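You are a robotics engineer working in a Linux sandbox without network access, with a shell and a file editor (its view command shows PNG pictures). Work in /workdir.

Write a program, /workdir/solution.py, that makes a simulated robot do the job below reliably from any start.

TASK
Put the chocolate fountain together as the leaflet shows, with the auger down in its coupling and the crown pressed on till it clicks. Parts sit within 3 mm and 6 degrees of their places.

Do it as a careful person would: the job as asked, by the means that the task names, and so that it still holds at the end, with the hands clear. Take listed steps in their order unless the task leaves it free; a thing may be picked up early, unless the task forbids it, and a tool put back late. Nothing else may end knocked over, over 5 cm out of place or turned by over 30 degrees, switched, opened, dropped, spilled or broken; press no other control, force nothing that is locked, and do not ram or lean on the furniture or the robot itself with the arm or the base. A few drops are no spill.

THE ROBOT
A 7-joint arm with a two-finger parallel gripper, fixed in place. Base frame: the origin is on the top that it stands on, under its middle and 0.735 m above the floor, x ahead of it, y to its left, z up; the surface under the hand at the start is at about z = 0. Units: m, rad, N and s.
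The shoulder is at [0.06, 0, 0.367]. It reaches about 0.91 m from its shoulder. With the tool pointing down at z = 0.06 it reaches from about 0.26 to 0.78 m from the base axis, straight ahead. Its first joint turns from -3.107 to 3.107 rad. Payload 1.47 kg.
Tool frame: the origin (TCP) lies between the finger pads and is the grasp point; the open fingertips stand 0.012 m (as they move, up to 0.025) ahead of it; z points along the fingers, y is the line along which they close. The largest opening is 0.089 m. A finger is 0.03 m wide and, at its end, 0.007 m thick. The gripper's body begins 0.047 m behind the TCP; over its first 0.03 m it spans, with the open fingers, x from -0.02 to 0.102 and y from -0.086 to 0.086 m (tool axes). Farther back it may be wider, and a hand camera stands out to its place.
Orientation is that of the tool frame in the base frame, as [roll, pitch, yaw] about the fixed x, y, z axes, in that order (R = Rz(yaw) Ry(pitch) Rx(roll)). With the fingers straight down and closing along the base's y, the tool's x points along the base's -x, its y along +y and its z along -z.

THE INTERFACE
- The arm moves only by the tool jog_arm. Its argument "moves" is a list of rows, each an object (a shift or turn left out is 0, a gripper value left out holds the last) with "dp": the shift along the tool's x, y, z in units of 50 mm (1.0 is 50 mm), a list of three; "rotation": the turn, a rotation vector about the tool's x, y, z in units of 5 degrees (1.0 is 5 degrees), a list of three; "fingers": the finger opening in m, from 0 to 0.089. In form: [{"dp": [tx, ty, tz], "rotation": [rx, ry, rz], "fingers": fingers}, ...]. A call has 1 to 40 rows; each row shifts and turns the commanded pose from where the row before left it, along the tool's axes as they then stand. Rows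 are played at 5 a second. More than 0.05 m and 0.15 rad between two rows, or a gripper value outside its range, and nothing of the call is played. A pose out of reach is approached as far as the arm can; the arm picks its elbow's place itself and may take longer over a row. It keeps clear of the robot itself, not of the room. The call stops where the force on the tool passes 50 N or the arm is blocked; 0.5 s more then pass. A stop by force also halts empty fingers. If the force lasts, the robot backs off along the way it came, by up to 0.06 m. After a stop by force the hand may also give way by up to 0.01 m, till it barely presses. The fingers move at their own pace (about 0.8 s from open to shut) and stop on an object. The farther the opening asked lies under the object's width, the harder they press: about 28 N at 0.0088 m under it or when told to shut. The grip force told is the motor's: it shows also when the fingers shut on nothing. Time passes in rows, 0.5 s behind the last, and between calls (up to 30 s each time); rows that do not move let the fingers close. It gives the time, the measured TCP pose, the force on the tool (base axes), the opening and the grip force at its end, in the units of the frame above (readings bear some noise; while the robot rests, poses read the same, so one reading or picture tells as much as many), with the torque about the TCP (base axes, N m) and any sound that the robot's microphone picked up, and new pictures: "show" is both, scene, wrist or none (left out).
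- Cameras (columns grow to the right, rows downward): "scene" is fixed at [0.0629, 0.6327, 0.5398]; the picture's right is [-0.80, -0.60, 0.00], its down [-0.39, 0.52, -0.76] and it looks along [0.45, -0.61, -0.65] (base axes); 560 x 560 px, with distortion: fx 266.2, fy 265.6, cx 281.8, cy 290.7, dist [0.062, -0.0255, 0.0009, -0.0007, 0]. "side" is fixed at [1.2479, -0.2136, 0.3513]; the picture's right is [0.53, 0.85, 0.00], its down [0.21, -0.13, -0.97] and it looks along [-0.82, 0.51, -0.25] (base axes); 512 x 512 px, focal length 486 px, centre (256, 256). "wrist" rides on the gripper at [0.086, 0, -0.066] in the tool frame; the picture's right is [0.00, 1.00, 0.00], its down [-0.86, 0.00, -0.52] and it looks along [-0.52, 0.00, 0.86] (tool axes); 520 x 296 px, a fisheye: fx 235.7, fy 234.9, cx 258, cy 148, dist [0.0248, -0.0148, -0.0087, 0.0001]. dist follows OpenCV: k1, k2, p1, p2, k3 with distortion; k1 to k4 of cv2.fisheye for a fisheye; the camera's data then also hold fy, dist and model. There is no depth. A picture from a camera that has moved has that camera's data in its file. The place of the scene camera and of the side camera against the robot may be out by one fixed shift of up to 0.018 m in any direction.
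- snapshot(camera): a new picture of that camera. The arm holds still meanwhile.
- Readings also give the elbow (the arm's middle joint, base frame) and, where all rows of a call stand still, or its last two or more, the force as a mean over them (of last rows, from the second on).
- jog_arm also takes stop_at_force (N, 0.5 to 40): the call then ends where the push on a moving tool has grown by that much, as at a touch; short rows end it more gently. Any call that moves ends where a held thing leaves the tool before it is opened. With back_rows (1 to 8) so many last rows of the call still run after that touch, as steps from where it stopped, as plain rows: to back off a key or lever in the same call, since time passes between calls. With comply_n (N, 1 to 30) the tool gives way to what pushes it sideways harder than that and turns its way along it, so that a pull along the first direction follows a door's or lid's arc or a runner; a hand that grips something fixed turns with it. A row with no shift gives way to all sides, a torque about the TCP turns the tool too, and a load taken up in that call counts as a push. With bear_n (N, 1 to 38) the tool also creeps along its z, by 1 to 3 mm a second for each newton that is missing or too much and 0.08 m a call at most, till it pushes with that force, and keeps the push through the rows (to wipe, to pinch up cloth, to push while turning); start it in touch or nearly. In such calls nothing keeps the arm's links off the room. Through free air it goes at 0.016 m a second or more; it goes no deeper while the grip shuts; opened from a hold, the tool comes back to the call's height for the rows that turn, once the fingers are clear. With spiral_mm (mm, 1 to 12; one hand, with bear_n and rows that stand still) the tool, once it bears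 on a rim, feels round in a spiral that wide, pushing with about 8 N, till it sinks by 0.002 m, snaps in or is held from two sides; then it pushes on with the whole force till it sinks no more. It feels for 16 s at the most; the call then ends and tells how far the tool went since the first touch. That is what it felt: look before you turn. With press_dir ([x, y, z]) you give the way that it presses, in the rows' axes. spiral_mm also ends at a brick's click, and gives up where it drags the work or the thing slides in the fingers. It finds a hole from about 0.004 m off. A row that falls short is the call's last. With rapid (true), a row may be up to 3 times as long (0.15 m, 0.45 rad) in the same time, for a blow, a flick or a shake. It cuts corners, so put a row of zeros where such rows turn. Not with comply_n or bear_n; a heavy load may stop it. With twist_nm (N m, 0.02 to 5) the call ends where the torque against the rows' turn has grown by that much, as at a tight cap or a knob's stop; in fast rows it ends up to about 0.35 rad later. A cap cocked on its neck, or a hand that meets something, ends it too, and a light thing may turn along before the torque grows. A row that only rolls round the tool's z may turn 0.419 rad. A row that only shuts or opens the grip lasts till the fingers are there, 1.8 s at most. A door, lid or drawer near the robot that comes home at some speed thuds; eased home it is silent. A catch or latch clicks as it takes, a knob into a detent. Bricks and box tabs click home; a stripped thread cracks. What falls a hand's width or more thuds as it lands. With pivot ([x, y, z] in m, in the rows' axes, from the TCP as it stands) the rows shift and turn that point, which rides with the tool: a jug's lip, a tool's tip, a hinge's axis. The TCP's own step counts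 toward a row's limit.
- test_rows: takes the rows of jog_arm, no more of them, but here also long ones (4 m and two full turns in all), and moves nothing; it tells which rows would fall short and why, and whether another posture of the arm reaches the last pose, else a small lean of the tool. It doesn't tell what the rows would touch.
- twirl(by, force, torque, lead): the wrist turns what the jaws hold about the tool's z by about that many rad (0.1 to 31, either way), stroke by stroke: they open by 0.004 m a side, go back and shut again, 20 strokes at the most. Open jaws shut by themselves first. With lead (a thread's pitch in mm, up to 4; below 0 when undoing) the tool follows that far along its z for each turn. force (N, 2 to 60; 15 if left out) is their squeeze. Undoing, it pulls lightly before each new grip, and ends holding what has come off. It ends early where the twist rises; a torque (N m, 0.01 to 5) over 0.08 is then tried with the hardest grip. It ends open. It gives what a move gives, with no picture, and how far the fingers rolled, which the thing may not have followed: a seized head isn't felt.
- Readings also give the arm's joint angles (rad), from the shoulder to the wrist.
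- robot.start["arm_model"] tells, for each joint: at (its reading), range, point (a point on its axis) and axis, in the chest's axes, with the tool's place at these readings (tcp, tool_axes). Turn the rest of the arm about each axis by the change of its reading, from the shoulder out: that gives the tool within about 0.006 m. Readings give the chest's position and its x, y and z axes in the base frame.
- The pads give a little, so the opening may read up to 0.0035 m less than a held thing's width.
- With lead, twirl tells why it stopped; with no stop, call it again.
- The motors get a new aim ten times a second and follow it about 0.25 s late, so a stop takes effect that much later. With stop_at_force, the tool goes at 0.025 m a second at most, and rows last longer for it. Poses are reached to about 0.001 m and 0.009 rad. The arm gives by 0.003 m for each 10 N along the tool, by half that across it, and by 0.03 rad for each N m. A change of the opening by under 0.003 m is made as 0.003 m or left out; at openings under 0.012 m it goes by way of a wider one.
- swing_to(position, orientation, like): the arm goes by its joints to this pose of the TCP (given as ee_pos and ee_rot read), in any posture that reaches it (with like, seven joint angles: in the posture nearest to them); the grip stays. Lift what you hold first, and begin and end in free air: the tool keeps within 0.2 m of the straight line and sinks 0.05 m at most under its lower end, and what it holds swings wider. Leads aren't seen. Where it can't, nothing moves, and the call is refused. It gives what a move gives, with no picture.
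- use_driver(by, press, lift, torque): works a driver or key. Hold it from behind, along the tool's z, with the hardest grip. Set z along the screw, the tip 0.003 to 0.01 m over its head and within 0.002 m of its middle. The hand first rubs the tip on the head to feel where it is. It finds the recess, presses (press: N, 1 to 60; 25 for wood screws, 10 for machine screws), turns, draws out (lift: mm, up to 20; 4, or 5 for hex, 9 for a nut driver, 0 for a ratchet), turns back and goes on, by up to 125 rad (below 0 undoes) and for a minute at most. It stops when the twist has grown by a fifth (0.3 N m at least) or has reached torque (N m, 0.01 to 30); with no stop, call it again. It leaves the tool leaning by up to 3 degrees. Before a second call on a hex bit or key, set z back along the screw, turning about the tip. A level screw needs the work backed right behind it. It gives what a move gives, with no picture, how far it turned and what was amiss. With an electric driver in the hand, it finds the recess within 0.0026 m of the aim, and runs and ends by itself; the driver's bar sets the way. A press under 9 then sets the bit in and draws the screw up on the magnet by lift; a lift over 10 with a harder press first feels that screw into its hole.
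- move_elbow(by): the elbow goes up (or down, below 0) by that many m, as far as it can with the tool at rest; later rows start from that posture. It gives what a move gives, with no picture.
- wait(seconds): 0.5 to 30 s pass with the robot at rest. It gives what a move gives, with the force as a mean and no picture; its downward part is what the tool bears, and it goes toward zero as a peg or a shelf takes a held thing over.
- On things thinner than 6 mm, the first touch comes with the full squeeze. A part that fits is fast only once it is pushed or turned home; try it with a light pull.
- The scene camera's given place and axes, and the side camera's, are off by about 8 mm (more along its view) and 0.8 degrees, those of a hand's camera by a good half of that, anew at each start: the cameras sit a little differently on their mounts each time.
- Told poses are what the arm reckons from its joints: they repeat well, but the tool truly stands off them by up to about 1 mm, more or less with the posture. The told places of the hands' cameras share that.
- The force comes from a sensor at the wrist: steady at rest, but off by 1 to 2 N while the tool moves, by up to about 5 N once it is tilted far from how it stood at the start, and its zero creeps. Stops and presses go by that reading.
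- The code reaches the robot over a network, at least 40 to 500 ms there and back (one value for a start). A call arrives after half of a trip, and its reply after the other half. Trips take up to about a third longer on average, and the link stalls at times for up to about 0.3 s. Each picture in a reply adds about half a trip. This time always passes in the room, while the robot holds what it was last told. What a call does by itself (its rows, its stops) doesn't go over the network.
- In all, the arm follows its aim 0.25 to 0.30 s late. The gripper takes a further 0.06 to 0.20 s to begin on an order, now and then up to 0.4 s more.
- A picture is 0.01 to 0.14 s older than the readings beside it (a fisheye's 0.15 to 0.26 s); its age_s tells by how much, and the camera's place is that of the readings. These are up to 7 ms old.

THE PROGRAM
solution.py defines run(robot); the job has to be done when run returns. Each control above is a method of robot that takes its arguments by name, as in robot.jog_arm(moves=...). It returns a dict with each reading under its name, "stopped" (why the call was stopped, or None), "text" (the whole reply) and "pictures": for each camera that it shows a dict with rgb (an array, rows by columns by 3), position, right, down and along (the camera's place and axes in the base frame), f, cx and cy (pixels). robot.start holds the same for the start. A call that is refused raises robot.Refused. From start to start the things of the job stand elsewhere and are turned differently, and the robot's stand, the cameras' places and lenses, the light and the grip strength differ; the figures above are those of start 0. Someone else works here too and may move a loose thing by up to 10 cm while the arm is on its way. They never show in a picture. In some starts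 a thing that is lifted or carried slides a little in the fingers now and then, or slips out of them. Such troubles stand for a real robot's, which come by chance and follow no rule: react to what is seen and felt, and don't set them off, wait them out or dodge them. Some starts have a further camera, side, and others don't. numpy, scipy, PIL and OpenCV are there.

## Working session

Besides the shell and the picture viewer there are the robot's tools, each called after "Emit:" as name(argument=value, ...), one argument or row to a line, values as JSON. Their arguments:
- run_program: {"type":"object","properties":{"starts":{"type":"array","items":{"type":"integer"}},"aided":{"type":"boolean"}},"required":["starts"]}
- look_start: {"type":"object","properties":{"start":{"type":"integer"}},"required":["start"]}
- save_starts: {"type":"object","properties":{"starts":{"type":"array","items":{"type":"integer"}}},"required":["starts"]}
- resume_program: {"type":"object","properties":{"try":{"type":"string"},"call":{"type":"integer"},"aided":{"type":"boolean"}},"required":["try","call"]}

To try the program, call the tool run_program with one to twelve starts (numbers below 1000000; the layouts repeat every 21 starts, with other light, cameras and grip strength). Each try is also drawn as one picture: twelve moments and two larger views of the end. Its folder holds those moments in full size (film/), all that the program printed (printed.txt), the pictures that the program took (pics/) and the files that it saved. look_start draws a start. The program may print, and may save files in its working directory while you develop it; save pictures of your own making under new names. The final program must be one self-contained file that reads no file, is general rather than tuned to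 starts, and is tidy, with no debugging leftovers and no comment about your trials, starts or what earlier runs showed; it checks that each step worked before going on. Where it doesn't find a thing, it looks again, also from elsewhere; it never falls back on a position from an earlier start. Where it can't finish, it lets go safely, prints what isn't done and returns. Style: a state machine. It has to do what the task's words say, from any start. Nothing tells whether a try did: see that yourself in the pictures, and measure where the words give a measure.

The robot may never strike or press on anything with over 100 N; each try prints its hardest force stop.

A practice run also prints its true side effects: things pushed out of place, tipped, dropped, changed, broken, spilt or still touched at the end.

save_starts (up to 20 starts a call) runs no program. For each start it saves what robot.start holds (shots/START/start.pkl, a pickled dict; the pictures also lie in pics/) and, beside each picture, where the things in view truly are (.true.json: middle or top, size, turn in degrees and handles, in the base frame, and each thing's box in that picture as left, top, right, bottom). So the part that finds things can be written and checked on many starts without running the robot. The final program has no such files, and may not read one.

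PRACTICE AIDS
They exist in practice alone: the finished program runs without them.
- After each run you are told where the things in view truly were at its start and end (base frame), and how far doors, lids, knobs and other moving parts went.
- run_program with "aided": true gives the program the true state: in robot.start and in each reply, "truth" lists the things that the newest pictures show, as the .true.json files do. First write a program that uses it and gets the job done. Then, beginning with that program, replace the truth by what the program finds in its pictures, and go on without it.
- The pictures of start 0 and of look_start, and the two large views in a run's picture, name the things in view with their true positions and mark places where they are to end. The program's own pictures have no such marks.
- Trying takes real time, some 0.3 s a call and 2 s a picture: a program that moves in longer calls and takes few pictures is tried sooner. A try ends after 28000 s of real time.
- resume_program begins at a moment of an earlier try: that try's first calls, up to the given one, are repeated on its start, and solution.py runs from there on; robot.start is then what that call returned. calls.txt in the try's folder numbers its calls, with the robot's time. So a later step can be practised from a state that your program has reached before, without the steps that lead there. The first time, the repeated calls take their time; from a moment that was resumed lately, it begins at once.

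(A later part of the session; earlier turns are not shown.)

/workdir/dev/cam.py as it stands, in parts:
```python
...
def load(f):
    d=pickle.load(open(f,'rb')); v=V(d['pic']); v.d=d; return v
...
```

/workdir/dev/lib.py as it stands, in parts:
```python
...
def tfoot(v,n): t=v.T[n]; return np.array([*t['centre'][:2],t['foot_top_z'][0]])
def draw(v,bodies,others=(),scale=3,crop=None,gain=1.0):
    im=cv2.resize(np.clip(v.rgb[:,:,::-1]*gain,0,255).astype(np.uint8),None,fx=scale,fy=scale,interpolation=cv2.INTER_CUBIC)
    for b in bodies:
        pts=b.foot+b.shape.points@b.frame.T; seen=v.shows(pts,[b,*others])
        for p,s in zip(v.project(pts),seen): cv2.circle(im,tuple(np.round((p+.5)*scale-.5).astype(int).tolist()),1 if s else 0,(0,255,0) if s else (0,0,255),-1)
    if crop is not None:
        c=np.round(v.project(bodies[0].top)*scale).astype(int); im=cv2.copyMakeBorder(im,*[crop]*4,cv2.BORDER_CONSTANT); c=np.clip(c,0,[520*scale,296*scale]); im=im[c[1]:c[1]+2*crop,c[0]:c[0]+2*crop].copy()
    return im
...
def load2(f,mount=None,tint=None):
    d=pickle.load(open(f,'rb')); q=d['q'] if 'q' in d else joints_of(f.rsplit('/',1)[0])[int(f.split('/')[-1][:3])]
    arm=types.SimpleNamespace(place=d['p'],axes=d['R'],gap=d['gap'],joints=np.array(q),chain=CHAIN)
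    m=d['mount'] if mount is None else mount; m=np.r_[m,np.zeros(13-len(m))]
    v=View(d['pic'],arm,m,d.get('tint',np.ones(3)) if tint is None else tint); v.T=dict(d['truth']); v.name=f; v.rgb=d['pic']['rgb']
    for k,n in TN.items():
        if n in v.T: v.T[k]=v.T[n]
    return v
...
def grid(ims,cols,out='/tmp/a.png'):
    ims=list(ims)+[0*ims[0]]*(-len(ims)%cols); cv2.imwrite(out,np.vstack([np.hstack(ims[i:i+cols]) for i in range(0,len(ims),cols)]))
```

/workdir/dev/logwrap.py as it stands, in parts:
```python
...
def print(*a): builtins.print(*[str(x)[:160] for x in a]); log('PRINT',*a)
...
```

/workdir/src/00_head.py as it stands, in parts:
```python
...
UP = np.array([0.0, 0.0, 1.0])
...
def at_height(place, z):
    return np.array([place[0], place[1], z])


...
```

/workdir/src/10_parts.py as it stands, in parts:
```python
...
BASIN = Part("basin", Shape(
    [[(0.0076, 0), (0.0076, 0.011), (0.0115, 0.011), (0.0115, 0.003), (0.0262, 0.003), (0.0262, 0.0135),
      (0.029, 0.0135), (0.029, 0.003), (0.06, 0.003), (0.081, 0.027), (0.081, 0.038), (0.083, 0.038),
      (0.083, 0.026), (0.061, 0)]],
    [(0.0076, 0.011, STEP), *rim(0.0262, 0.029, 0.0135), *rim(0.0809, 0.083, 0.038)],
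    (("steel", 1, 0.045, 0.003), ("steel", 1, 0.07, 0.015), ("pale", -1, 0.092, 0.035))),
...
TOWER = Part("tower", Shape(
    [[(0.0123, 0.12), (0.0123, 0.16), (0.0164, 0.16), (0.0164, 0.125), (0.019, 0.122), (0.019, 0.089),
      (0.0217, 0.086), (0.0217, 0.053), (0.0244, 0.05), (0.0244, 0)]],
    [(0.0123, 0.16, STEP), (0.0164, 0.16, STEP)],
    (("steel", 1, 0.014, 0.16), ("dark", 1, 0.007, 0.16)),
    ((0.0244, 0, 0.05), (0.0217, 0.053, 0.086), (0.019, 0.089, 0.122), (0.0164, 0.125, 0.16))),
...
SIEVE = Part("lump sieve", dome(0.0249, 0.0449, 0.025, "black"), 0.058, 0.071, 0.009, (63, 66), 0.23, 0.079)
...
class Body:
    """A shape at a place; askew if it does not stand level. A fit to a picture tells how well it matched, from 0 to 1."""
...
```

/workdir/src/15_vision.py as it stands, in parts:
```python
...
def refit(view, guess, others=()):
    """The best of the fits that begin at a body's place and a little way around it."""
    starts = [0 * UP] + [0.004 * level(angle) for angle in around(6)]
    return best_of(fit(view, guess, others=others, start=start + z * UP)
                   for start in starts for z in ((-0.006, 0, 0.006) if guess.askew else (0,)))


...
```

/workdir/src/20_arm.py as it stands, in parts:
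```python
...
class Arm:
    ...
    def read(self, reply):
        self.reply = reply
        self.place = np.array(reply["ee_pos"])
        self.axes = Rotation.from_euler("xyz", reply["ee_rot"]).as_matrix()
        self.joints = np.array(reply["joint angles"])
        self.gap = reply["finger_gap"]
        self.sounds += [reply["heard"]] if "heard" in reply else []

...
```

```bash
cd /workdir && cat dev/mk.sh dev/logwrap.py dev/sum.sh dev/y1.py dev/sub.py; ls dev; ls runs | tail -30
```

```text
#!/bin/sh
cd /workdir
if [ "$1" = final ]; then cat src/*.py > solution.py; else cat src/*.py dev/logwrap.py > solution.py; fi
[ "$1" = drop ] && sed -i 's/^DROP=False/DROP=True/' solution.py
python -m py_compile solution.py && wc -l solution.py


# ======== development logging ========
np.set_printoptions(precision=4,suppress=True,linewidth=200)
import pickle,builtins,traceback,time as _time
LOGF=open('log.txt','w')
def log(*a,**k): builtins.print(*a,**k,file=LOGF,flush=True)
def print(*a): builtins.print(*[str(x)[:160] for x in a]); log('PRINT',*a)
NAMES={'chocolate fountain base':'base','fountain basin':'basin','drive coupling':'drive coupling','auger':'auger','fountain tower':'tower','lump sieve':'lump sieve','large tier':'large tier','medium tier':'medium tier','small tier':'small tier','fountain crown':'crown','chocolate fountain leaflet':'leaflet'}
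def mm(v): return np.round(np.array(v)*1000,1).tolist()
import os
DROP=False
START=int(os.getcwd().split('start')[-1]) if 'start' in os.getcwd() else int(_time.time())
RNG=np.random.default_rng(START)
ONLY=None
class Stop(BaseException): pass
class Log:
    plan={n:str(RNG.choice(m)) for n,m in (('basin',['','','early','mid','late']),('tower',['early','early','early','mid','late']),('large tier',['','early','mid','late']),('medium tier',['','early','mid','late']),('small tier',['','mid','late']),('crown',['early','mid','late']))}
    def __init__(s,r): s.r=r; s.start=r.start; s.Refused=r.Refused; s.T={}; s.n=0; s.job=None; s.inh=None; s.q=None; s.state=''; s.t=0; s.tr(r.start)
    def foot(s,n):
        t=s.T[n]; return np.array([*t['centre'][:2],t['foot_top_z'][0]])
    def tr(s,o):
        J=s.job; held=J.part.name if J and J.hold else None
        if not held: s.inh=None
        for t in o.get('truth') or []:
            if t['name'] in NAMES:
                n=NAMES[t['name']]; old=s.T.get(n); s.T[n]=t
                if n==held:
                    c=J.arm.axes.T@(np.array(t['centre'])-J.arm.place) if 'ee_pos' not in o else Rotation.from_euler('xyz',o['ee_rot']).as_matrix().T@(np.array(t['centre'])-o['ee_pos'])
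                    if s.inh is not None and np.linalg.norm(c-s.inh)>0.0028: log('EVENT inhand',n,s.n,s.t,mm(c-s.inh),'tilt',t['tilt'],t['centre'],'gap',o.get('finger_gap'),o.get('stopped')); s.inh=c
                    if s.inh is None: s.inh=c
                elif old is not None and np.linalg.norm(np.array(old['centre'])-t['centre'])>0.0035: log('EVENT moved',n,s.n,s.t,old['centre'],t['centre'],old['yaw'],t['yaw'],t['tilt'],'tcp',o.get('ee_pos'))
    def drop(s,k):
        J=s.job; name=J.part.name; a=J.arm
        if ONLY and name!=ONLY or name not in s.plan: return None
        near=flat_distance(J.hold.body(np.array(k['position']),Rotation.from_euler('xyz',k['orientation']).as_matrix()).foot,J.axis)<0.08
        mode=s.plan[name]
        if mode=='early': f=RNG.uniform(0.3,1)
        elif mode=='mid' and near: f=RNG.uniform(0.3,0.9)
        elif mode=='late' and near and J.hold.body(np.array(k['position']),Rotation.from_euler('xyz',k['orientation']).as_matrix()).foot[2]<J.part.entry+0.035: f=1
        else: return None
        del s.plan[name]
        q=a.joints+f*(np.array(k['like'])-a.joints); p,R,_,_=a.chain.forward(q); p=p[0]+(mode=='late')*at_height(RNG.normal(0,0.005,3),0); R=turn(RNG.normal(0,0.07,3))@R[0]
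        try: s.r.swing_to(position=p.tolist(),like=q.tolist(),orientation=Rotation.from_matrix(R).as_euler('xyz').tolist())
        except s.Refused: return None
        s.r.jog_arm(moves=[{'fingers':J.part.width+0.012}]*2,show='none'); s.r.jog_arm(moves=[{'fingers':max(0.0,J.part.width-0.012)}]*2,show='none')
        o=s.r.wait(seconds=1.0); s.n+=4; s.t=o['t']; s.tr(o); o['stopped']='DROPPED'
        log('EVENT DROP',name,mode,'%.2f'%f,'from',mm(J.hold.body(p,R).foot),'axis',mm(J.axis[:2]),'->',s.T[name]['centre'],s.T[name]['tilt'])
        return o
    def __getattr__(s,n):
        def f(**k):
            if n=='swing_to' and DROP and s.state=='carry' and s.job.hold:
                o=s.drop(k)
                if o: return o
            try: o=getattr(s.r,n)(**k)
            except s.Refused as e:
                log('  REFUSED',n,s.q,'->',np.array(k.get('like',[])),np.array(k.get('position',[])),e); raise
            s.n+=1; s.t=o.get('t',s.t); s.tr(o); s.q=o.get('joint angles',s.q)
            known=('t','ee_pos','ee_rot','force','mean force','wrist_torque','finger_gap','grasp_force','joint angles','elbow','chest position','chest axes','stopped','text','pictures','truth','taken',"joints allow a turn about the tool's z of")
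            ex={a:b for a,b in o.items() if a not in known and not a.startswith('stopped in') and a!='every row is in reach'}
            opt={a:b for a,b in k.items() if a not in('moves','show','position','orientation','like','press_dir')}
            if n=='swing_to': opt=np.round(s.q,2).tolist(),'dq %.2f'%np.abs(np.array(s.q)-k['like']).max()
            if n=='snapshot':
                a=s.job.arm; pickle.dump(dict(pic=o['pictures']['wrist'],p=a.place,R=a.axes,gap=a.gap,q=a.joints,truth=dict(s.T),mount=s.job.mount,tint=s.job.tint),open(f'{s.n:03d}_{s.state}_{s.job.part.name.split()[-1] if s.job.part.name.split()[-1]!="tier" else s.job.part.name.split()[0]}.pkl','wb')); log(f'  #{s.n} snap')
            elif 'ee_pos' in o: log(f"  #{s.n} {n[:5]} {opt or ''} t{o['t']} p{o['ee_pos']} F{o['force']} g{o['finger_gap']}",(o['stopped'] or '')[:60],ex or '')
            elif ex: log(f'  #{s.n}',n,ex)
            return o
        return f
def _wrap(name):
    f=getattr(Job,name)
    def g(self):
        r=self.robot; r.state=name; part=self.part.name; log('STATE',name,part,'t',r.t,'#',r.n,'cpu %.0f'%_time.process_time())
        if DROP and (self.setbacks>3 or ONLY and self.fitted>[p.name for p in LEAFLET_ORDER].index(ONLY)): builtins.print('STOP fitted',self.fitted); raise Stop
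        try: return f(self)
        finally:
            if r.T and self.axis is not None and 'base' in r.T:
                msg=['axis',mm((self.axis-r.foot('base'))[:2])]
                if name in('survey','see_fountain') and not self.fitted: msg+=[{k:mm((b.foot-r.foot(k))[:2]) for k,b in self.loose.items() if k in r.T},'mount',mm(self.mount)]
                if name in('search','review','grasp') and part in self.loose and part in r.T and not self.hold:
                    b=self.loose[part]; msg+=['seen',mm(b.centre-r.T[part]['centre']),'tilt %.0f/%s m %.2f'%(np.degrees(b.tilt),r.T[part]['tilt'],b.match),b.askew]
                if name=='see_fountain': msg+=['turn %.1f'%wrap(np.degrees(self.shaft_turn)-r.T['base']['yaw'],90)]
                if self.hold and part in r.T:
                    h=self.held; msg+=['held',mm((h.foot+h.top)/2-r.T[part]['centre']),'tilt',r.T[part]['tilt']]
                    if self.part.square: msg+=['sq %.1f'%wrap(np.degrees(bearing(self.arm.axes@self.hold.frame[:,0]))-r.T[part]['yaw'],90)]
                if name in('inspect','review','press_crown') and part in r.T: msg+=['foot',mm(r.foot(part)-at_height(r.foot('base'),0)),'tilt',r.T[part]['tilt']]
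                log('  ERR',name,part,*msg)
    g.__name__=name; setattr(Job,name,g)
for _n in 'survey see_fountain search grasp lift carry seat inspect press_crown back_off put_back review finish'.split():
    if hasattr(Job,_n): _wrap(_n)
def run(robot):
    r=Log(robot); r.job=Job(r)
    try: r.job.run()
    except Stop: pass
    except Exception: log(traceback.format_exc()); builtins.print(traceback.format_exc()[-600:])
#!/bin/sh
cd /workdir
for d in runs/$1_start*; do echo "== $d"; grep -E "^(PRINT|EVENT|  REFUSED|Traceback)" $d/log.txt | grep -vE "EVENT moved crown|has clicked" | grep -vE "EVENT inhand.*None$" | cut -c1-${2:-170} | head -${3:-8}; done
import glob,re,sys,numpy as np,collections
R=collections.defaultdict(list)
for d in sorted(sum([glob.glob('runs/'+a) for a in sys.argv[1:]],[])):
    for l in open(d+'/log.txt'):
        m=re.match(r"  ERR inspect (.*) axis (\[.*?\]) foot (\[.*?\])",l)
        if m: R[m[1]].append((np.hypot(*eval(m[3])[:2]),np.hypot(*eval(m[2]))))
for k,v in R.items():
    v=np.array(v); print(k.ljust(15),'offset mean %.1f'%v[:,0].mean(),np.sort(v[:,0])[-8:].round(1),'axis err mean %.1f max %.1f'%(v[:,1].mean(),v[:,1].max()))
def sub(p,pairs):
    s=open(p).read()
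    for a,b in pairs:
        assert s.count(a)==1,(p,a,s.count(a))
        s=s.replace(a,b)
    open(p,'w').write(s)
def between(p,a,b,new):
    s=open(p).read(); i=s.index(a); j=s.index(b,i); open(p,'w').write(s[:i]+new+s[j:])
cal011.pkl
cam.py
e1.py
e2.py
e3.py
e4.py
e5.py
feas.py
feas2.py
fing.py
geo1.py
geo2.py
geo3.py
geo4.py
kin0.py
lay.py
lib.py
lib0.py
logwrap.py
m1.py
m_common.py
mk.sh
mount011.pkl
rel.py
seat.py
sub.py
sum.sh
sv.py
t1.py
t2.py
t3.py
t4.py
tv1.py
tv2.py
tv3.py
tv4.py
tv5.py
v1.py
v10.py
v11.py
v2.py
v3.py
v4.py
v5.py
v6.py
v7.py
v8.py
v9.py
w1.py
w2.py
w3.py
w4.py
w5.py
w6.py
w7.py
w8.py
w9.py
why.py
why2.py
x1.py
x2.py
x3.py
y1.py
z1.py
z2.py
z3.py
z4.py
z5.py
z6.py
017_start33
017_start35
017_start38
017_start39
017_start40
017_start41
019_start116
019_start21
019_start22
019_start23
019_start25
019_start27
019_start31
019_start32
019_start34
019_start36
019_start37
019_start41
020_start50
020_start51
020_start52
020_start53
020_start54
020_start55
021_start56
021_start57
021_start58
021_start59
021_start60
021_start61
```

```bash
cd /workdir && python dev/y1.py '019*' '017*'; for s in 21 22 23 25; do echo == $s; awk '/STATE carry lump/,/STATE grasp large/' runs/019_start$s/log.txt | cut -c1-210; done
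```

```text
basin           offset mean 0.4 [1. 1. 1. 1. 1. 1. 1. 1.] axis err mean 0.9 max 2.1
drive coupling  offset mean 0.1 [0. 0. 0. 0. 0. 1. 1. 1.] axis err mean 0.8 max 1.6
auger           offset mean 0.4 [1.  1.  1.  1.  1.  1.  1.  1.4] axis err mean 0.7 max 1.6
tower           offset mean 0.9 [1.  1.  1.  1.4 1.4 1.4 1.4 2. ] axis err mean 0.8 max 1.9
lump sieve      offset mean 1.7 [2.2 2.2 2.2 2.2 2.2 2.2 2.8 3.2] axis err mean 1.5 max 3.0
large tier      offset mean 1.0 [1.  1.4 1.4 1.4 1.4 1.4 2.  2.2] axis err mean 1.1 max 2.4
medium tier     offset mean 1.0 [1.  1.4 1.4 1.4 1.4 1.4 1.4 2.2] axis err mean 1.1 max 2.2
small tier      offset mean 0.9 [1.  1.  1.  1.4 1.4 1.4 1.4 2.2] axis err mean 1.1 max 2.0
crown           offset mean 1.1 [1.  1.4 1.4 1.4 1.4 2.2 2.2 2.2] axis err mean 1.1 max 2.3
== 21
STATE carry lump sieve t 504.8 # 401 cpu 52
  #402 swing ([0.11, 0.46, 0.05, 1.48, 0.81, 1.94, -2.27], 'dq 0.05') t506.9 p[0.4668, 0.2534, 0.3979] F[-0.9, 0.0, -0.6] g0.0575  
  #403 swing ([0.12, 0.57, 0.06, 1.59, 0.76, 1.78, -2.42], 'dq 0.06') t507.9 p[0.4669, 0.2535, 0.2978] F[-1.0, 0.0, -0.2] g0.0575  
  #405 wait {'seconds': 0.5} t509.1 p[0.4671, 0.2531, 0.2983] F[-1.0, 0.0, -0.2] g0.0575  
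  #406 snap
  #407 jog_a  t511.0 p[0.4671, 0.2531, 0.2983] F[-1.0, -0.2, -0.2] g0.0575  
  ERR carry lump sieve axis [0.0, -0.3] held [1.8, 0.1, 0.8] tilt 0
STATE seat lump sieve t 511.0 # 407 cpu 53
  #408 jog_a  t512.0 p[0.4671, 0.2541, 0.2749] F[-1.0, 0.0, -0.5] g0.0575  
  #409 jog_a  t512.8 p[0.4673, 0.254, 0.2755] F[-1.0, -0.3, -0.4] g0.0575  
  #410 jog_a {'stop_at_force': 4} t521.4 p[0.4676, 0.2548, 0.1192] F[-1.2, -0.4, 0.2] g0.0575 stopped in row 38: the force on the tool changed by as much  
  #411 jog_a  t522.8 p[0.4676, 0.2548, 0.1192] F[-1.0, -0.2, -0.5] g0.0731  
  #412 jog_a  t524.0 p[0.5087, 0.2197, 0.1462] F[-1.1, -0.1, -0.5] g0.0731  
  ERR seat lump sieve axis [0.0, -0.3]
STATE inspect lump sieve t 524.0 # 412 cpu 53
  #413 wait {'seconds': 0.5} t525.1 p[0.5084, 0.2199, 0.1461] F[-1.2, -0.3, -0.3] g0.0731  
  #414 snap
  ERR inspect lump sieve axis [-0.1, 0.2] foot [-1.0, 0.0, 79.0] tilt 0
STATE grasp large tier t 525.1 # 414 cpu 54
== 22
STATE carry lump sieve t 292.0 # 171 cpu 38
  #172 swing ([-1.57, 0.36, -0.0, 1.77, 0.84, 1.76, -2.36], 'dq 0.00') t294.8 p[0.252, -0.4151, 0.3469] F[-1.1, 0.4, -0.2] g0.0573  
  #173 swing ([-1.56, 0.43, -0.01, 1.81, 0.84, 1.69, -2.43], 'dq 0.01') t295.9 p[0.2524, -0.4155, 0.297] F[-1.0, 0.5, -0.5] g0.0573  
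  #175 wait {'seconds': 0.5} t297.6 p[0.252, -0.4157, 0.297] F[-0.9, 0.2, -0.3] g0.0573  
  #176 snap
  #177 jog_a  t299.3 p[0.252, -0.4157, 0.297] F[-1.0, 0.2, -0.2] g0.0573  
  ERR carry lump sieve axis [-0.3, -0.0] held [0.3, -0.2, 0.1] tilt 0
STATE seat lump sieve t 299.3 # 177 cpu 39
  #178 jog_a  t300.6 p[0.2517, -0.4149, 0.274] F[-1.2, 0.6, -0.5] g0.0573  
  #179 jog_a  t301.6 p[0.2517, -0.4152, 0.274] F[-0.9, 0.3, -0.2] g0.0573  
  #180 jog_a {'stop_at_force': 4} t310.2 p[0.2503, -0.4166, 0.1181] F[-1.4, 0.9, 2.5] g0.0573  
  #181 jog_a  t311.9 p[0.2505, -0.4167, 0.1172] F[-0.9, 0.1, -0.1] g0.0732  
  #182 jog_a  t313.3 p[0.2064, -0.4472, 0.1443] F[-1.0, 0.1, -0.2] g0.0732  
  ERR seat lump sieve axis [-0.3, -0.0]
STATE inspect lump sieve t 313.3 # 182 cpu 39
  #183 wait {'seconds': 0.5} t314.6 p[0.2066, -0.4472, 0.1444] F[-0.9, 0.2, 0.0] g0.0732  
  #184 snap
  ERR inspect lump sieve axis [-1.4, -1.1] foot [-1.0, 0.0, 79.0] tilt 0
STATE grasp large tier t 314.6 # 184 cpu 39
== 23
STATE carry lump sieve t 294.0 # 199 cpu 43
  #200 swing ([0.14, 0.3, 0.04, 1.71, 0.8, 1.9, -2.31], 'dq 0.04') t296.1 p[0.4172, 0.2519, 0.3978] F[0.8, 0.4, -2.2] g0.0572  
  #201 swing ([0.15, 0.42, 0.05, 1.82, 0.76, 1.72, -2.46], 'dq 0.05') t297.1 p[0.4176, 0.253, 0.2973] F[0.6, 0.5, -2.8] g0.0572  
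  #203 wait {'seconds': 0.5} t298.2 p[0.4177, 0.2527, 0.2977] F[0.6, 0.5, -2.4] g0.0572  
  #204 snap
  #205 jog_a  t299.4 p[0.4177, 0.2527, 0.2977] F[0.5, 0.6, -2.6] g0.0572  
  ERR carry lump sieve axis [0.1, -1.0] held [-0.2, -0.3, -0.3] tilt 0
STATE seat lump sieve t 299.4 # 205 cpu 43
  #206 jog_a  t300.4 p[0.4168, 0.252, 0.2741] F[0.8, 0.5, -2.6] g0.0572  
  #207 jog_a {'stop_at_force': 4} t308.8 p[0.4183, 0.2517, 0.1184] F[0.9, 0.1, -1.8] g0.0572  
  #208 jog_a  t310.2 p[0.4183, 0.2517, 0.1184] F[0.8, 0.0, -2.4] g0.0733  
  #209 jog_a  t311.6 p[0.459, 0.2166, 0.1453] F[1.1, 0.3, -2.2] g0.0733  
  ERR seat lump sieve axis [0.1, -1.0]
STATE inspect lump sieve t 311.6 # 209 cpu 43
  #210 wait {'seconds': 0.5} t312.7 p[0.4587, 0.2167, 0.1451] F[0.8, 0.2, -2.5] g0.0733  
  #211 snap
  ERR inspect lump sieve axis [1.3, -1.3] foot [1.0, -1.0, 79.0] tilt 0
STATE grasp large tier t 312.7 # 211 cpu 44
== 25
STATE carry lump sieve t 249.5 # 176 cpu 39
  #177 swing ([0.17, 0.68, 0.09, 1.13, 0.69, 2.17, -2.31], 'dq 0.09') t251.8 p[0.4676, 0.2569, 0.3979] F[-1.0, -1.0, 0.9] g0.0569  
  #178 swing ([0.18, 0.75, 0.09, 1.29, 0.61, 1.99, -2.45], 'dq 0.09') t252.9 p[0.4675, 0.2566, 0.2979] F[-1.7, -1.4, 1.5] g0.0569  
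  #180 wait {'seconds': 0.5} t254.0 p[0.4675, 0.2564, 0.2976] F[-1.0, -1.2, 1.6] g0.0569  
  #181 snap
  #182 jog_a  t255.2 p[0.4675, 0.2564, 0.2976] F[-1.2, -1.0, 1.7] g0.0569  
  ERR carry lump sieve axis [0.0, -0.7] held [2.3, 0.1, 0.8] tilt 1
STATE seat lump sieve t 255.2 # 182 cpu 40
  #183 jog_a  t256.2 p[0.4682, 0.2557, 0.2746] F[-0.8, -0.8, 1.5] g0.0569  
  #184 jog_a {'stop_at_force': 4} t263.2 p[0.4673, 0.2564, 0.1535] F[-1.2, -1.4, 1.2] g0.0569 stopped in row 32: the force on the tool changed by as much  
  #185 jog_a {'bear_n': 8, 'spiral_mm': 3} t268.1 p[0.4683, 0.2555, 0.1185] F[-1.1, -1.2, 2.6] g0.0566 stopped in row 6: it sank and bears again, or is held from t {'the tool went since the first touch': [0.000
  #186 jog_a {'stop_at_force': 4} t269.3 p[0.4682, 0.2555, 0.1186] F[-1.3, -1.2, 2.5] g0.0566 stopped in row 2: the force on the tool changed by as much a 
  #187 jog_a  t270.7 p[0.4682, 0.2555, 0.1186] F[-1.3, -1.2, 1.6] g0.0725  
  #188 jog_a  t272.1 p[0.5173, 0.2324, 0.1442] F[-1.4, -1.2, 1.1] g0.0725  
  ERR seat lump sieve axis [0.0, -0.7]
STATE inspect lump sieve t 272.1 # 188 cpu 40
  #189 wait {'seconds': 0.5} t273.1 p[0.5172, 0.2326, 0.1446] F[-1.4, -1.2, 1.2] g0.0725  
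  #190 snap
  ERR inspect lump sieve axis [-0.9, -0.9] foot [-2.0, -1.0, 79.0] tilt 0
STATE grasp large tier t 273.1 # 190 cpu 40
```

```bash
cd /workdir && cat dev/z6.py dev/why.py; grep -nE "STATE|ERR|EVENT|PRINT" runs/021_start60/log.txt | tail -30 | cut -c1-220
```

```text
exec(open('/workdir/dev/why.py').read().split("if __name__")[0])
def desc(h): return 'w%.0f lean %.0f roll %d'%(h.part.width*1000,np.degrees(np.arccos(-h.frame[2,2])),h.frame[0,2]<0)
for r in (50,53):
    foot,up=pickle.load(open(f'/tmp/tw{r}.p','rb'))
    body=Body(TOWER.shape,foot,up,askew=True)
    J=job(r%21); J.fitted=3; J.homes={n:(b.foot,0.0) for n,b in J.loose.items()}
    for p in LEAFLET_ORDER[:3]: del J.loose[p.name]
    J.loose['tower']=body; J.arm.gap=0.05; print(r,foot,body.top,J.leaflet)
    for h in J.holds(body)[:18:3]+J.holds(body)[1:18:6]:
        place,axes=h.tool_pose(body.foot,body.frame@turn(bearing(body.up)*UP))
        pl2=J.arm.plans([[(place-0.07*axes[:,2],axes),(place,axes)]],Room([],[]),0.0,gap=0.05,at_work=True)
        if not pl2: print(desc(h),'no ik'); continue
        q=pl2[0].joints; q2=J.arm.chain.solve(place[None],axes[None],q[None])[0][0]
        print('  ',desc(h),comps(J.arm,q,J.room(),0.05,None,True),comps(J.arm,q2,J.room(),0.05,None,True))
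exec(open('dev/lib.py').read())
import json
NAMES={'chocolate fountain base':'base','fountain basin':'basin','drive coupling':'coupling','auger':'auger','fountain tower':'tower','lump sieve':'sieve','large tier':'large','medium tier':'medium','small tier':'small','fountain crown':'crown'}
class Fake:
    Refused=KeyError
    def __init__(s,st): s.start=st
def job(s):
    T={}
    for f in glob.glob(f'shots/{s}/pics/*.true.json')+glob.glob(f'shots/{s}/*.true.json')+glob.glob(f'shots/{s+21}/pics/*.true.json')+glob.glob(f'shots/{s+21}/*.true.json'):
        j=json.load(open(f)); j=j if isinstance(j,list) else j.get('things',j)
        for t in j:
            if t['name'] in NAMES: T.setdefault(NAMES[t['name']],t)
    J=Job(Fake(pickle.load(open(f'shots/{s}/start.pkl','rb')))); ft=lambda n:np.array([*T[n]['centre'][:2],T[n]['foot_top_z'][0]])
    J.axis=ft('base'); J.shaft_turn=np.radians(T['base']['yaw']); back=level(J.shaft_turn+np.pi/2); J.leaflet=(J.axis+0.175*back,back)
    J.loose={p.name:Body(p.shape,ft(n)) for n,p in P.items() if n in T}
    J.arm.joints=np.array([0,0,0,1.8,0,1.2,0.])
    return J
def comps(self, joints, room, gap=None, load=None, at_work=False):
        tcp, tool, points, axes = self.chain.forward(joints)
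        links, link_radii = self.chain.link_balls(tool, points, axes)
        balls = np.vstack([HAND_BALLS, finger_balls(gap or self.gap), self.load if load is None else load])
        hand = tcp[:, None] + balls[:, :3] @ tool.transpose(0, 2, 1)
        lifted = len(HAND_BALLS) if at_work else len(balls)
        gaps = dict(link=room.gaps(links) - link_radii, linkz=links[..., 2] - link_radii,
                linkself=post_gaps(links[:, :3], ROBOT_POSTS) - link_radii[:3],
                pole=post_gaps(links, ROBOT_POSTS[1:]) - link_radii,
                hand=room.gaps(hand, not at_work) - balls[:, 3], handself=post_gaps(hand, ROBOT_POSTS) - balls[:, 3],
                floor=(hand[..., 2] - balls[:, 3] - TRAY_RIM)[:, :lifted])
        return min((g[0].min(),k,int(g[0].argmin())) for k,g in gaps.items())
if __name__=='__main__':
  for a in sys.argv[1:]:
    s,n,*ls=a.split(':'); J=job(int(s)); p=P[n]
    for q in LEAFLET_ORDER:
        if q is p: break
        J.loose.pop(q.name,None); J.fitted+=1
    b=J.loose[p.name]; print(a,'at',b.foot,'axis',J.axis,'yaw',np.degrees(J.shaft_turn).round())
    print('   others',{k:np.round(v.foot[:2],3).tolist() for k,v in J.loose.items()})
    for lean in ([float(x) for x in ls] or p.leans[:2]):
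        h=Hold.planned(p,np.radians(lean)); out=[]
        for ang in around(24):
            pl,ax=h.tool_pose(b.foot,turn(ang*UP)); sd=np.array(J.arm.chain.seeds(pl))
            q,g=J.arm.chain.solve(np.tile(pl,(len(sd),1)),np.tile(ax,(len(sd),1,1)),sd,60)
            if not g.any(): out.append('%.0f:-'%np.degrees(ang)); continue
            c=max((comps(J.arm,x,J.room(),gap=p.opening,at_work=True),J.arm.chain.strain(x)) for x in q[g])
            out.append('%.0f:%s%d %.0f s%.1f'%(np.degrees(ang),c[0][1],c[0][2],1000*c[0][0],c[1]))
        print('  lean',lean,'onward',len(J.seat_plans(h)),' '.join(out))
183:  ERR lift tower axis [0.6, 0.3] held [0.2, -0.0, -0.4] tilt 0
184:STATE carry tower t 246.4 # 150 cpu 32
185:EVENT inhand tower 154 254.6 [-250.9, -69.0, 298.2] tilt 94 [0.54, -0.039, 0.022] gap 0.0208 None
186:EVENT DROP tower early 0.99 from [488.2, -158.7, 313.0] axis [490.6, -209.7] -> [0.54, -0.039, 0.022] 94
187:  ERR carry tower axis [0.6, 0.3] held [-52.8, -129.3, 370.2] tilt 94
188:PRINT carry, tower: a swing was stopped: DROPPED
189:STATE back_off tower t 254.6 # 154 cpu 33
192:  ERR back_off tower axis [0.6, 0.3]
193:STATE review tower t 257.6 # 156 cpu 33
209:  ERR review tower axis [0.6, 0.5] seen [-52.3, -119.4, 62.0] tilt 0/94 m 0.00 False foot [50.0, 171.0, -14.0] tilt 94
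210:STATE search tower t 293.1 # 171 cpu 45
227:  ERR search tower axis [0.6, 0.5] seen [0.4, 0.4, 1.1] tilt 93/94 m 0.59 True
228:STATE grasp tower t 342.8 # 187 cpu 60
230:  ERR grasp tower axis [0.6, 0.5] seen [0.4, 0.4, 1.1] tilt 93/94 m 0.59 True
231:PRINT grasp, tower: the arm has no posture for it
232:STATE back_off tower t 350.2 # 188 cpu 63
234:  ERR back_off tower axis [0.6, 0.5]
235:STATE search tower t 351.5 # 189 cpu 63
250:  ERR search tower axis [0.6, 0.5] seen [0.5, 0.2, 0.9] tilt 93/94 m 0.60 True
251:STATE grasp tower t 392.0 # 203 cpu 79
253:  ERR grasp tower axis [0.6, 0.5] seen [0.5, 0.2, 0.9] tilt 93/94 m 0.60 True
254:PRINT grasp, tower: the arm has no posture for it
255:STATE back_off tower t 398.9 # 204 cpu 82
257:  ERR back_off tower axis [0.6, 0.5]
258:STATE search tower t 400.1 # 205 cpu 82
273:  ERR search tower axis [0.6, 0.5] seen [0.5, 0.4, 1.0] tilt 93/94 m 0.60 True
274:STATE grasp tower t 438.9 # 219 cpu 95
276:  ERR grasp tower axis [0.6, 0.5] seen [0.5, 0.4, 1.0] tilt 93/94 m 0.60 True
277:PRINT grasp, tower: the arm has no posture for it
278:STATE back_off tower t 445.9 # 220 cpu 97
```

```bash
cd /workdir && ls runs/019_start25 | grep -v pkl; ls runs/019_start25/film | head -40; cat runs/019_start25/printed.txt | head; python - <<'E'
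import pickle,glob,numpy as np
for d in sorted(glob.glob('runs/019_*')+glob.glob('runs/017_*')):
    f=sorted(glob.glob(d+'/*.pkl'))[-1]
    T=pickle.load(open(f,'rb'))['truth']; b=np.array(T['base']['centre'])
    print(d[5:],f.split('/')[-1][4:16],{k.split()[0][:5]:tuple(np.round((np.array(t['centre'])-b)[:2]*1000).astype(int).tolist()) for k,t in T.items() if k not in('base','leaflet')})
E
```

```text
calls.txt
film
film.png
log.txt
pics
printed.txt
solution.py
00_0s.png
01_62s.png
02_90s.png
03_126s.png
04_177s.png
05_223s.png
06_316s.png
07_393s.png
08_545s.png
09_748s.png
10_834s.png
11_955s.png
seat, small tier: a move was stopped: stopped in row 2: the held thing left the tool; the commanded pose is now the measured one
search, small tier: it is not to be seen
search, small tier: it is not to be seen
search, small tier: it is not to be seen
search, small tier: it is not to be seen
search, small tier: it is not to be seen
search, small tier: it is not to be seen
search, small tier: it is not to be seen
search, small tier: it is not to be seen
search, small tier: it is not to be seen
017_start21 carry_coupli {'basin': (1, 0), 'drive': (-1, -3), 'auger': (-170, 22), 'tower': (-170, 102), 'lump': (276, -41), 'large': (195, 77), 'mediu': (345, 87), 'small': (170, -48), 'crown': (378, -43)}
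017_start24 see_fountain {'basin': (0, 1), 'drive': (0, 1), 'auger': (0, 1), 'tower': (1, 2), 'lump': (1, 2), 'large': (1, 2), 'mediu': (1, 2), 'small': (1, 2), 'crown': (1, 2)}
017_start26 see_fountain {'basin': (0, 0), 'drive': (0, 0), 'auger': (0, 0), 'tower': (0, -1), 'lump': (1, -1), 'large': (1, 0), 'mediu': (1, 0), 'small': (1, 0), 'crown': (0, -1)}
017_start28 see_fountain {'basin': (0, 0), 'drive': (0, 0), 'auger': (0, 0), 'tower': (0, 1), 'lump': (0, 2), 'large': (0, 1), 'mediu': (0, 2), 'small': (0, 2), 'crown': (0, 1)}
017_start29 see_fountain {'basin': (1, 0), 'drive': (0, 0), 'auger': (0, 0), 'tower': (1, -1), 'lump': (1, 0), 'large': (1, -1), 'mediu': (1, -1), 'small': (1, -1), 'crown': (1, -1)}
017_start30 see_fountain {'basin': (0, 0), 'drive': (0, 0), 'auger': (0, 0), 'tower': (1, 0), 'lump': (1, 0), 'large': (1, 0), 'mediu': (1, 0), 'small': (1, 0), 'crown': (1, 0)}
017_start33 see_fountain {'basin': (0, 0), 'drive': (0, 0), 'auger': (0, 0), 'tower': (1, 0), 'lump': (1, 1), 'large': (1, 0), 'mediu': (1, 0), 'small': (1, 1), 'crown': (1, 0)}
017_start35 see_fountain {'basin': (0, 0), 'drive': (0, 0), 'auger': (0, 0), 'tower': (1, 1), 'lump': (1, 1), 'large': (0, 1), 'mediu': (0, 1), 'small': (1, 1), 'crown': (1, 1)}
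017_start38 see_fountain {'basin': (1, 0), 'drive': (0, 0), 'auger': (0, -1), 'tower': (1, 0), 'lump': (0, 0), 'large': (1, 0), 'mediu': (1, 0), 'small': (1, 0), 'crown': (1, 0)}
017_start39 see_fountain {'basin': (0, 0), 'drive': (0, 0), 'auger': (0, 0), 'tower': (1, 0), 'lump': (1, 0), 'large': (1, 0), 'mediu': (1, 0), 'small': (0, 0), 'crown': (1, 0)}
017_start40 see_fountain {'basin': (0, -1), 'drive': (0, -1), 'auger': (0, -1), 'tower': (0, -1), 'lump': (-1, -2), 'large': (0, -1), 'mediu': (0, -1), 'small': (0, -1), 'crown': (0, -1)}
017_start41 survey_basin {'basin': (-322, 47), 'drive': (-208, -36), 'auger': (-170, 22), 'tower': (-170, 102), 'lump': (276, -42), 'large': (195, 76), 'mediu': (345, 86), 'small': (170, -49), 'crown': (378, -44)}
019_start116 see_fountain {'basin': (0, 0), 'drive': (0, 0), 'auger': (0, 0), 'tower': (0, 0), 'lump': (0, 1), 'large': (0, 0), 'mediu': (1, 0), 'small': (0, 0), 'crown': (0, 0)}
019_start21 see_fountain {'basin': (0, 0), 'drive': (0, 0), 'auger': (0, 0), 'tower': (1, 0), 'lump': (1, -1), 'large': (1, 0), 'mediu': (1, 0), 'small': (1, 0), 'crown': (1, 0)}
019_start22 see_fountain {'basin': (0, 0), 'drive': (0, 0), 'auger': (0, 0), 'tower': (-1, 0), 'lump': (-2, 0), 'large': (-1, 0), 'mediu': (-1, 0), 'small': (-1, 0), 'crown': (-1, 0)}
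019_start23 see_fountain {'basin': (0, 0), 'drive': (0, 0), 'auger': (0, 0), 'tower': (1, 0), 'lump': (1, -1), 'large': (1, 0), 'mediu': (1, 0), 'small': (1, 0), 'crown': (1, 0)}
019_start25 search_small {'basin': (0, 0), 'drive': (0, 0), 'auger': (0, 0), 'tower': (0, 0), 'lump': (-1, 0), 'large': (0, 0), 'mediu': (0, 0), 'small': (-4, -4), 'crown': (378, -43)}
019_start27 see_fountain {'basin': (0, -1), 'drive': (-1, 0), 'auger': (-1, -1), 'tower': (0, -1), 'lump': (0, -1), 'large': (0, -1), 'mediu': (1, 0), 'small': (0, -1), 'crown': (0, -1)}
019_start31 see_fountain {'basin': (1, 0), 'drive': (0, 0), 'auger': (1, -1), 'tower': (1, -1), 'lump': (2, 0), 'large': (1, 0), 'mediu': (1, -1), 'small': (1, -1), 'crown': (1, -1)}
019_start32 see_fountain {'basin': (0, 0), 'drive': (0, 0), 'auger': (-1, 0), 'tower': (0, 0), 'lump': (-1, 1), 'large': (0, 0), 'mediu': (0, 0), 'small': (0, 0), 'crown': (0, 0)}
019_start34 see_fountain {'basin': (0, 0), 'drive': (0, 0), 'auger': (0, 0), 'tower': (0, -1), 'lump': (-2, -2), 'large': (0, -2), 'mediu': (0, -1), 'small': (0, -2), 'crown': (0, -1)}
019_start36 see_fountain {'basin': (0, 0), 'drive': (0, 0), 'auger': (0, 0), 'tower': (1, -1), 'lump': (1, 0), 'large': (1, -1), 'mediu': (1, -1), 'small': (1, -1), 'crown': (1, -1)}
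019_start37 see_fountain {'basin': (0, 0), 'drive': (0, 0), 'auger': (0, 0), 'tower': (0, 0), 'lump': (0, 1), 'large': (0, 0), 'mediu': (0, 1), 'small': (0, 0), 'crown': (0, 0)}
019_start41 see_fountain {'basin': (1, 0), 'drive': (0, 0), 'auger': (0, 0), 'tower': (1, 0), 'lump': (2, -1), 'large': (1, 0), 'mediu': (1, 0), 'small': (1, 0), 'crown': (1, 0)}
```

```bash
cd /workdir && for d in runs/019_* runs/017_start{24,26,28,29,30,33,35,38,39,40}; do echo $d $(grep -E "ERR (grasp|lift|carry|inspect) lump" $d/log.txt | sed -E 's/ERR //; s/lump sieve//; s/axis \[[^]]*\]//; s/tilt [0-9]+//'); done; cat dev/lib.py
```

```text
runs/019_start116 grasp held [0.8, 1.1, -0.5] lift held [1.0, 0.1, 0.2] carry held [0.3, 1.0, -0.5] inspect foot [-1.0, 2.0, 79.0]
runs/019_start21 grasp held [1.1, -1.9, 0.5] lift held [1.5, -1.2, 0.3] carry held [1.8, 0.1, 0.8] inspect foot [-1.0, 0.0, 79.0]
runs/019_start22 grasp held [-0.1, -0.5, -0.5] lift held [-0.8, -1.0, -0.4] carry held [0.3, -0.2, 0.1] inspect foot [-1.0, 0.0, 79.0]
runs/019_start23 grasp held [0.4, -0.5, -0.5] lift held [-0.0, -0.4, -0.6] carry held [-0.2, -0.3, -0.3] inspect foot [1.0, -1.0, 79.0]
runs/019_start25 grasp held [1.1, -1.9, -0.5] lift held [1.2, -1.6, 0.0] carry held [2.3, 0.1, 0.8] inspect foot [-2.0, -1.0, 79.0]
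runs/019_start27 grasp held [0.9, -0.4, -0.5] lift held [0.8, 0.2, 0.1] carry held [0.5, 0.5, 0.5] inspect foot [-1.0, -1.0, 79.0]
runs/019_start31 grasp held [0.5, 0.3, -0.5] lift held [0.3, 0.7, -0.3] carry held [-1.0, 0.5, 0.2] inspect foot [2.0, 0.0, 79.0]
runs/019_start32 grasp held [0.3, -0.6, -0.5] lift held [0.2, -0.5, 0.2] carry held [0.8, -0.6, 0.4] inspect foot [-1.0, 1.0, 79.0]
runs/019_start34 grasp held [-0.7, -1.7, -0.5] lift held [-0.1, -1.0, -0.2] carry held [0.4, 1.1, 0.7] inspect foot [-2.0, -2.0, 79.0]
runs/019_start36 grasp held [-0.4, -0.3, -0.5] lift held [-0.2, -0.4, 0.2] carry held [0.6, 0.0, -0.4] inspect foot [2.0, 0.0, 79.0]
runs/019_start37 grasp held [0.0, 0.0, -0.5] lift held [-0.3, -0.1, -0.3] carry held [-0.2, 0.1, -0.1] inspect foot [-1.0, 2.0, 79.0]
runs/019_start41 grasp held [0.4, 0.0, -0.5] lift held [0.1, -0.4, -0.1] carry held [-1.2, -0.5, 0.0] inspect foot [2.0, -1.0, 79.0]
runs/017_start24 grasp held [-1.0, -0.2, -0.5] lift held [-1.5, 0.2, 0.4] carry held [-0.5, -1.5, 0.5] inspect foot [1.0, 3.0, 79.0]
runs/017_start26 grasp held [-0.8, 0.3, -0.5] lift held [-0.6, 0.5, -0.2] carry held [-0.1, 1.3, 2.6] inspect foot [0.0, -1.0, 79.0]
runs/017_start28 grasp held [0.5, -0.3, -0.5] lift held [0.2, -0.2, 0.4] carry held [0.5, 0.4, -0.1] inspect foot [-1.0, 2.0, 79.0]
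runs/017_start29 grasp held [-0.3, -0.1, -0.5] lift held [-0.2, -0.7, 0.4] carry held [0.8, -0.8, 0.2] inspect foot [0.0, 0.0, 79.0]
runs/017_start30 grasp held [-0.1, 0.1, -0.5] lift held [0.3, 0.9, -0.1] carry held [-0.6, 1.4, 0.6] inspect foot [0.0, 2.0, 79.0]
runs/017_start33 grasp held [0.3, -0.4, -0.5] lift held [0.1, -0.4, -0.6] carry held [-0.1, -0.2, -0.7] inspect foot [1.0, 1.0, 79.0]
runs/017_start35 grasp held [-0.5, 1.0, -0.5] lift held [0.3, 1.5, 0.0] carry held [0.9, -0.9, -0.3] inspect foot [1.0, 1.0, 79.0]
runs/017_start38 grasp held [0.4, 0.1, -0.5] lift held [0.2, 0.1, 0.4] carry held [0.3, 0.5, -0.3] inspect foot [0.0, -1.0, 79.0]
runs/017_start39 grasp held [0.1, -0.4, -0.5] lift held [0.1, -0.3, -0.4] carry held [-0.6, 0.1, 0.1] inspect foot [1.0, 0.0, 79.0]
runs/017_start40 grasp held [-0.7, -1.1, -0.5] lift held [0.1, -1.2, 0.3] carry held [1.0, -0.3, 0.3] inspect foot [-1.0, -2.0, 79.0]
import glob,pickle,time,sys
for _f in sorted(glob.glob('/workdir/src/*.py')): exec(compile(open(_f).read(),_f,'exec'))
sys.path.insert(0,'/workdir'); from mont import mont
np.set_printoptions(precision=2,suppress=True,linewidth=200)
P=dict(basin=BASIN,coupling=COUPLING,auger=AUGER,tower=TOWER,sieve=SIEVE,large=LARGE,medium=MEDIUM,small=SMALL,crown=CROWN)
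SH={'base':BASE,**{k:p.shape for k,p in P.items()}}
def tfoot(v,n): t=v.T[n]; return np.array([*t['centre'][:2],t['foot_top_z'][0]])
def draw(v,bodies,others=(),scale=3,crop=None,gain=1.0):
    im=cv2.resize(np.clip(v.rgb[:,:,::-1]*gain,0,255).astype(np.uint8),None,fx=scale,fy=scale,interpolation=cv2.INTER_CUBIC)
    for b in bodies:
        pts=b.foot+b.shape.points@b.frame.T; seen=v.shows(pts,[b,*others])
        for p,s in zip(v.project(pts),seen): cv2.circle(im,tuple(np.round((p+.5)*scale-.5).astype(int).tolist()),1 if s else 0,(0,255,0) if s else (0,0,255),-1)
    if crop is not None:
        c=np.round(v.project(bodies[0].top)*scale).astype(int); im=cv2.copyMakeBorder(im,*[crop]*4,cv2.BORDER_CONSTANT); c=np.clip(c,0,[520*scale,296*scale]); im=im[c[1]:c[1]+2*crop,c[0]:c[0]+2*crop].copy()
    return im
TN={'coupling':'drive coupling','sieve':'lump sieve','large':'large tier','medium':'medium tier','small':'small tier'}
import re,types,functools
CHAIN=Chain(pickle.load(open('/workdir/shots/0/start.pkl','rb')))
@functools.cache
def joints_of(d):
    Q={}; q=np.zeros(7)
    for l in open(d+'/log.txt'):
        m=re.match(r"  #(\d+) swing \((\[.*?\])",l)
        if m: q=eval(m[2])
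        m=re.match(r"  #(\d+) snap",l)
        if m: Q[int(m[1])]=q
    return Q
def load2(f,mount=None,tint=None):
    d=pickle.load(open(f,'rb')); q=d['q'] if 'q' in d else joints_of(f.rsplit('/',1)[0])[int(f.split('/')[-1][:3])]
    arm=types.SimpleNamespace(place=d['p'],axes=d['R'],gap=d['gap'],joints=np.array(q),chain=CHAIN)
    m=d['mount'] if mount is None else mount; m=np.r_[m,np.zeros(13-len(m))]
    v=View(d['pic'],arm,m,d.get('tint',np.ones(3)) if tint is None else tint); v.T=dict(d['truth']); v.name=f; v.rgb=d['pic']['rgb']
    for k,n in TN.items():
        if n in v.T: v.T[k]=v.T[n]
    return v
def label(im,t): cv2.putText(im,t,(4,16),0,0.5,(0,255,255),1); return im
def grid(ims,cols,out='/tmp/a.png'):
    ims=list(ims)+[0*ims[0]]*(-len(ims)%cols); cv2.imwrite(out,np.vstack([np.hstack(ims[i:i+cols]) for i in range(0,len(ims),cols)]))
```

```bash
cd /workdir && cat > dev/a1.py <<'E'
exec(open('dev/lib.py').read())
ims=[]
for f in sorted(glob.glob('runs/019_*/*inspect_sieve.pkl')+glob.glob('runs/017_*/*inspect_sieve.pkl')):
    v=load2(f); ax=at_height(tfoot(v,'base'),0)
    tw=Body(TOWER.shape,ax+0.079*UP); sv=Body(SIEVE.shape,ax+0.079*UP); bs=Body(BASIN.shape,ax+0.075*UP)
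    b=refit(v,bs,[tw,sv]); s=refit(v,sv,[tw,bs])
    print(f[5:16],'basin err',1000*(b.foot-tfoot(v,'basin'))[:2],'%.2f'%b.match,'sieve err',1000*(s.foot-tfoot(v,'sieve'))[:2],'%.2f'%s.match,'rel',1000*(s.foot-b.foot)[:2],'true',1000*(tfoot(v,'sieve')-tfoot(v,'basin'))[:2])
    ims.append(cv2.resize(draw(v,[b,s],[tw],2,gain=1.3),None,fx=.75,fy=.75))
grid(ims[:4],2)
E
OMP_NUM_THREADS=1 python dev/a1.py
```

```text
017_start24 basin err [-0.19 -1.29] 0.58 sieve err [-0.97 -1.79] 0.63 rel [0.22 1.5 ] true [1. 2.]
017_start26 basin err [0.02 0.06] 0.68 sieve err [ 0.86 -0.53] 0.54 rel [ 0.84 -1.59] true [ 0. -1.]
017_start28 basin err [0.12 0.2 ] 0.78 sieve err [-0.13 -0.51] 0.56 rel [-1.25  1.29] true [-1.  2.]
017_start29 basin err [-0.68 -0.29] 0.76 sieve err [ 0.4  -0.89] 0.61 rel [ 0.08 -0.6 ] true [-1.  0.]
017_start30 basin err [-0.45  0.95] 0.72 sieve err [-0.97  0.3 ] 0.60 rel [-0.52  1.35] true [0. 2.]
017_start33 basin err [-1.   -1.76] 0.53 sieve err [-0.65  0.56] 0.59 rel [1.35 2.33] true [1. 0.]
017_start35 basin err [ 0.45 -1.51] 0.46 sieve err [0.4  0.27] 0.52 rel [0.95 2.78] true [1. 1.]
017_start38 basin err [ 0.44 -0.05] 0.78 sieve err [0.32 0.48] 0.61 rel [-0.12 -0.47] true [ 0. -1.]
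017_start39 basin err [0.83 0.69] 0.70 sieve err [-0.34  0.43] 0.51 rel [ 0.84 -0.27] true [2. 0.]
017_start40 basin err [0.8  0.07] 0.53 sieve err [ 0.27 -0.98] 0.59 rel [-1.53 -2.05] true [-1. -1.]
019_start11 basin err [0.07 1.16] 0.67 sieve err [0.48 0.56] 0.55 rel [-0.59  1.41] true [-1.  2.]
019_start21 basin err [ 0.11 -0.12] 0.50 sieve err [0.88 0.23] 0.60 rel [-0.22  0.35] true [-1.  0.]
019_start22 basin err [ 0.61 -0.32] 0.82 sieve err [-0.52 -1.  ] 0.61 rel [-2.13 -0.68] true [-1.  0.]
019_start23 basin err [-0.31 -0.08] 0.80 sieve err [ 0.38 -0.26] 0.60 rel [ 1.68 -1.18] true [ 1. -1.]
019_start25 basin err [-0.95  0.98] 0.47 sieve err [ 0.9  -0.11] 0.49 rel [-0.15 -2.09] true [-2. -1.]
019_start27 basin err [1.13 0.62] 0.64 sieve err [ 0.74 -0.42] 0.51 rel [-0.4  -1.05] true [0. 0.]
019_start31 basin err [-1.03  1.08] 0.72 sieve err [-0.08 -0.17] 0.57 rel [ 1.95 -0.25] true [1. 1.]
019_start32 basin err [-0.63 -0.1 ] 0.73 sieve err [-0.26  0.17] 0.56 rel [-0.64  1.27] true [-1.  1.]
019_start34 basin err [0.23 0.93] 0.69 sieve err [0.28 0.99] 0.55 rel [-1.94 -1.95] true [-2. -2.]
019_start36 basin err [ 1.18 -0.61] 0.63 sieve err [ 0.06 -0.56] 0.53 rel [0.88 0.05] true [2. 0.]
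019_start37 basin err [-0.57  0.69] 0.73 sieve err [-0.5  -0.18] 0.64 rel [-0.92  1.13] true [-1.  2.]
019_start41 basin err [-0.55 -0.55] 0.68 sieve err [-0.11  0.13] 0.51 rel [ 1.44 -0.31] true [ 1. -1.]
```

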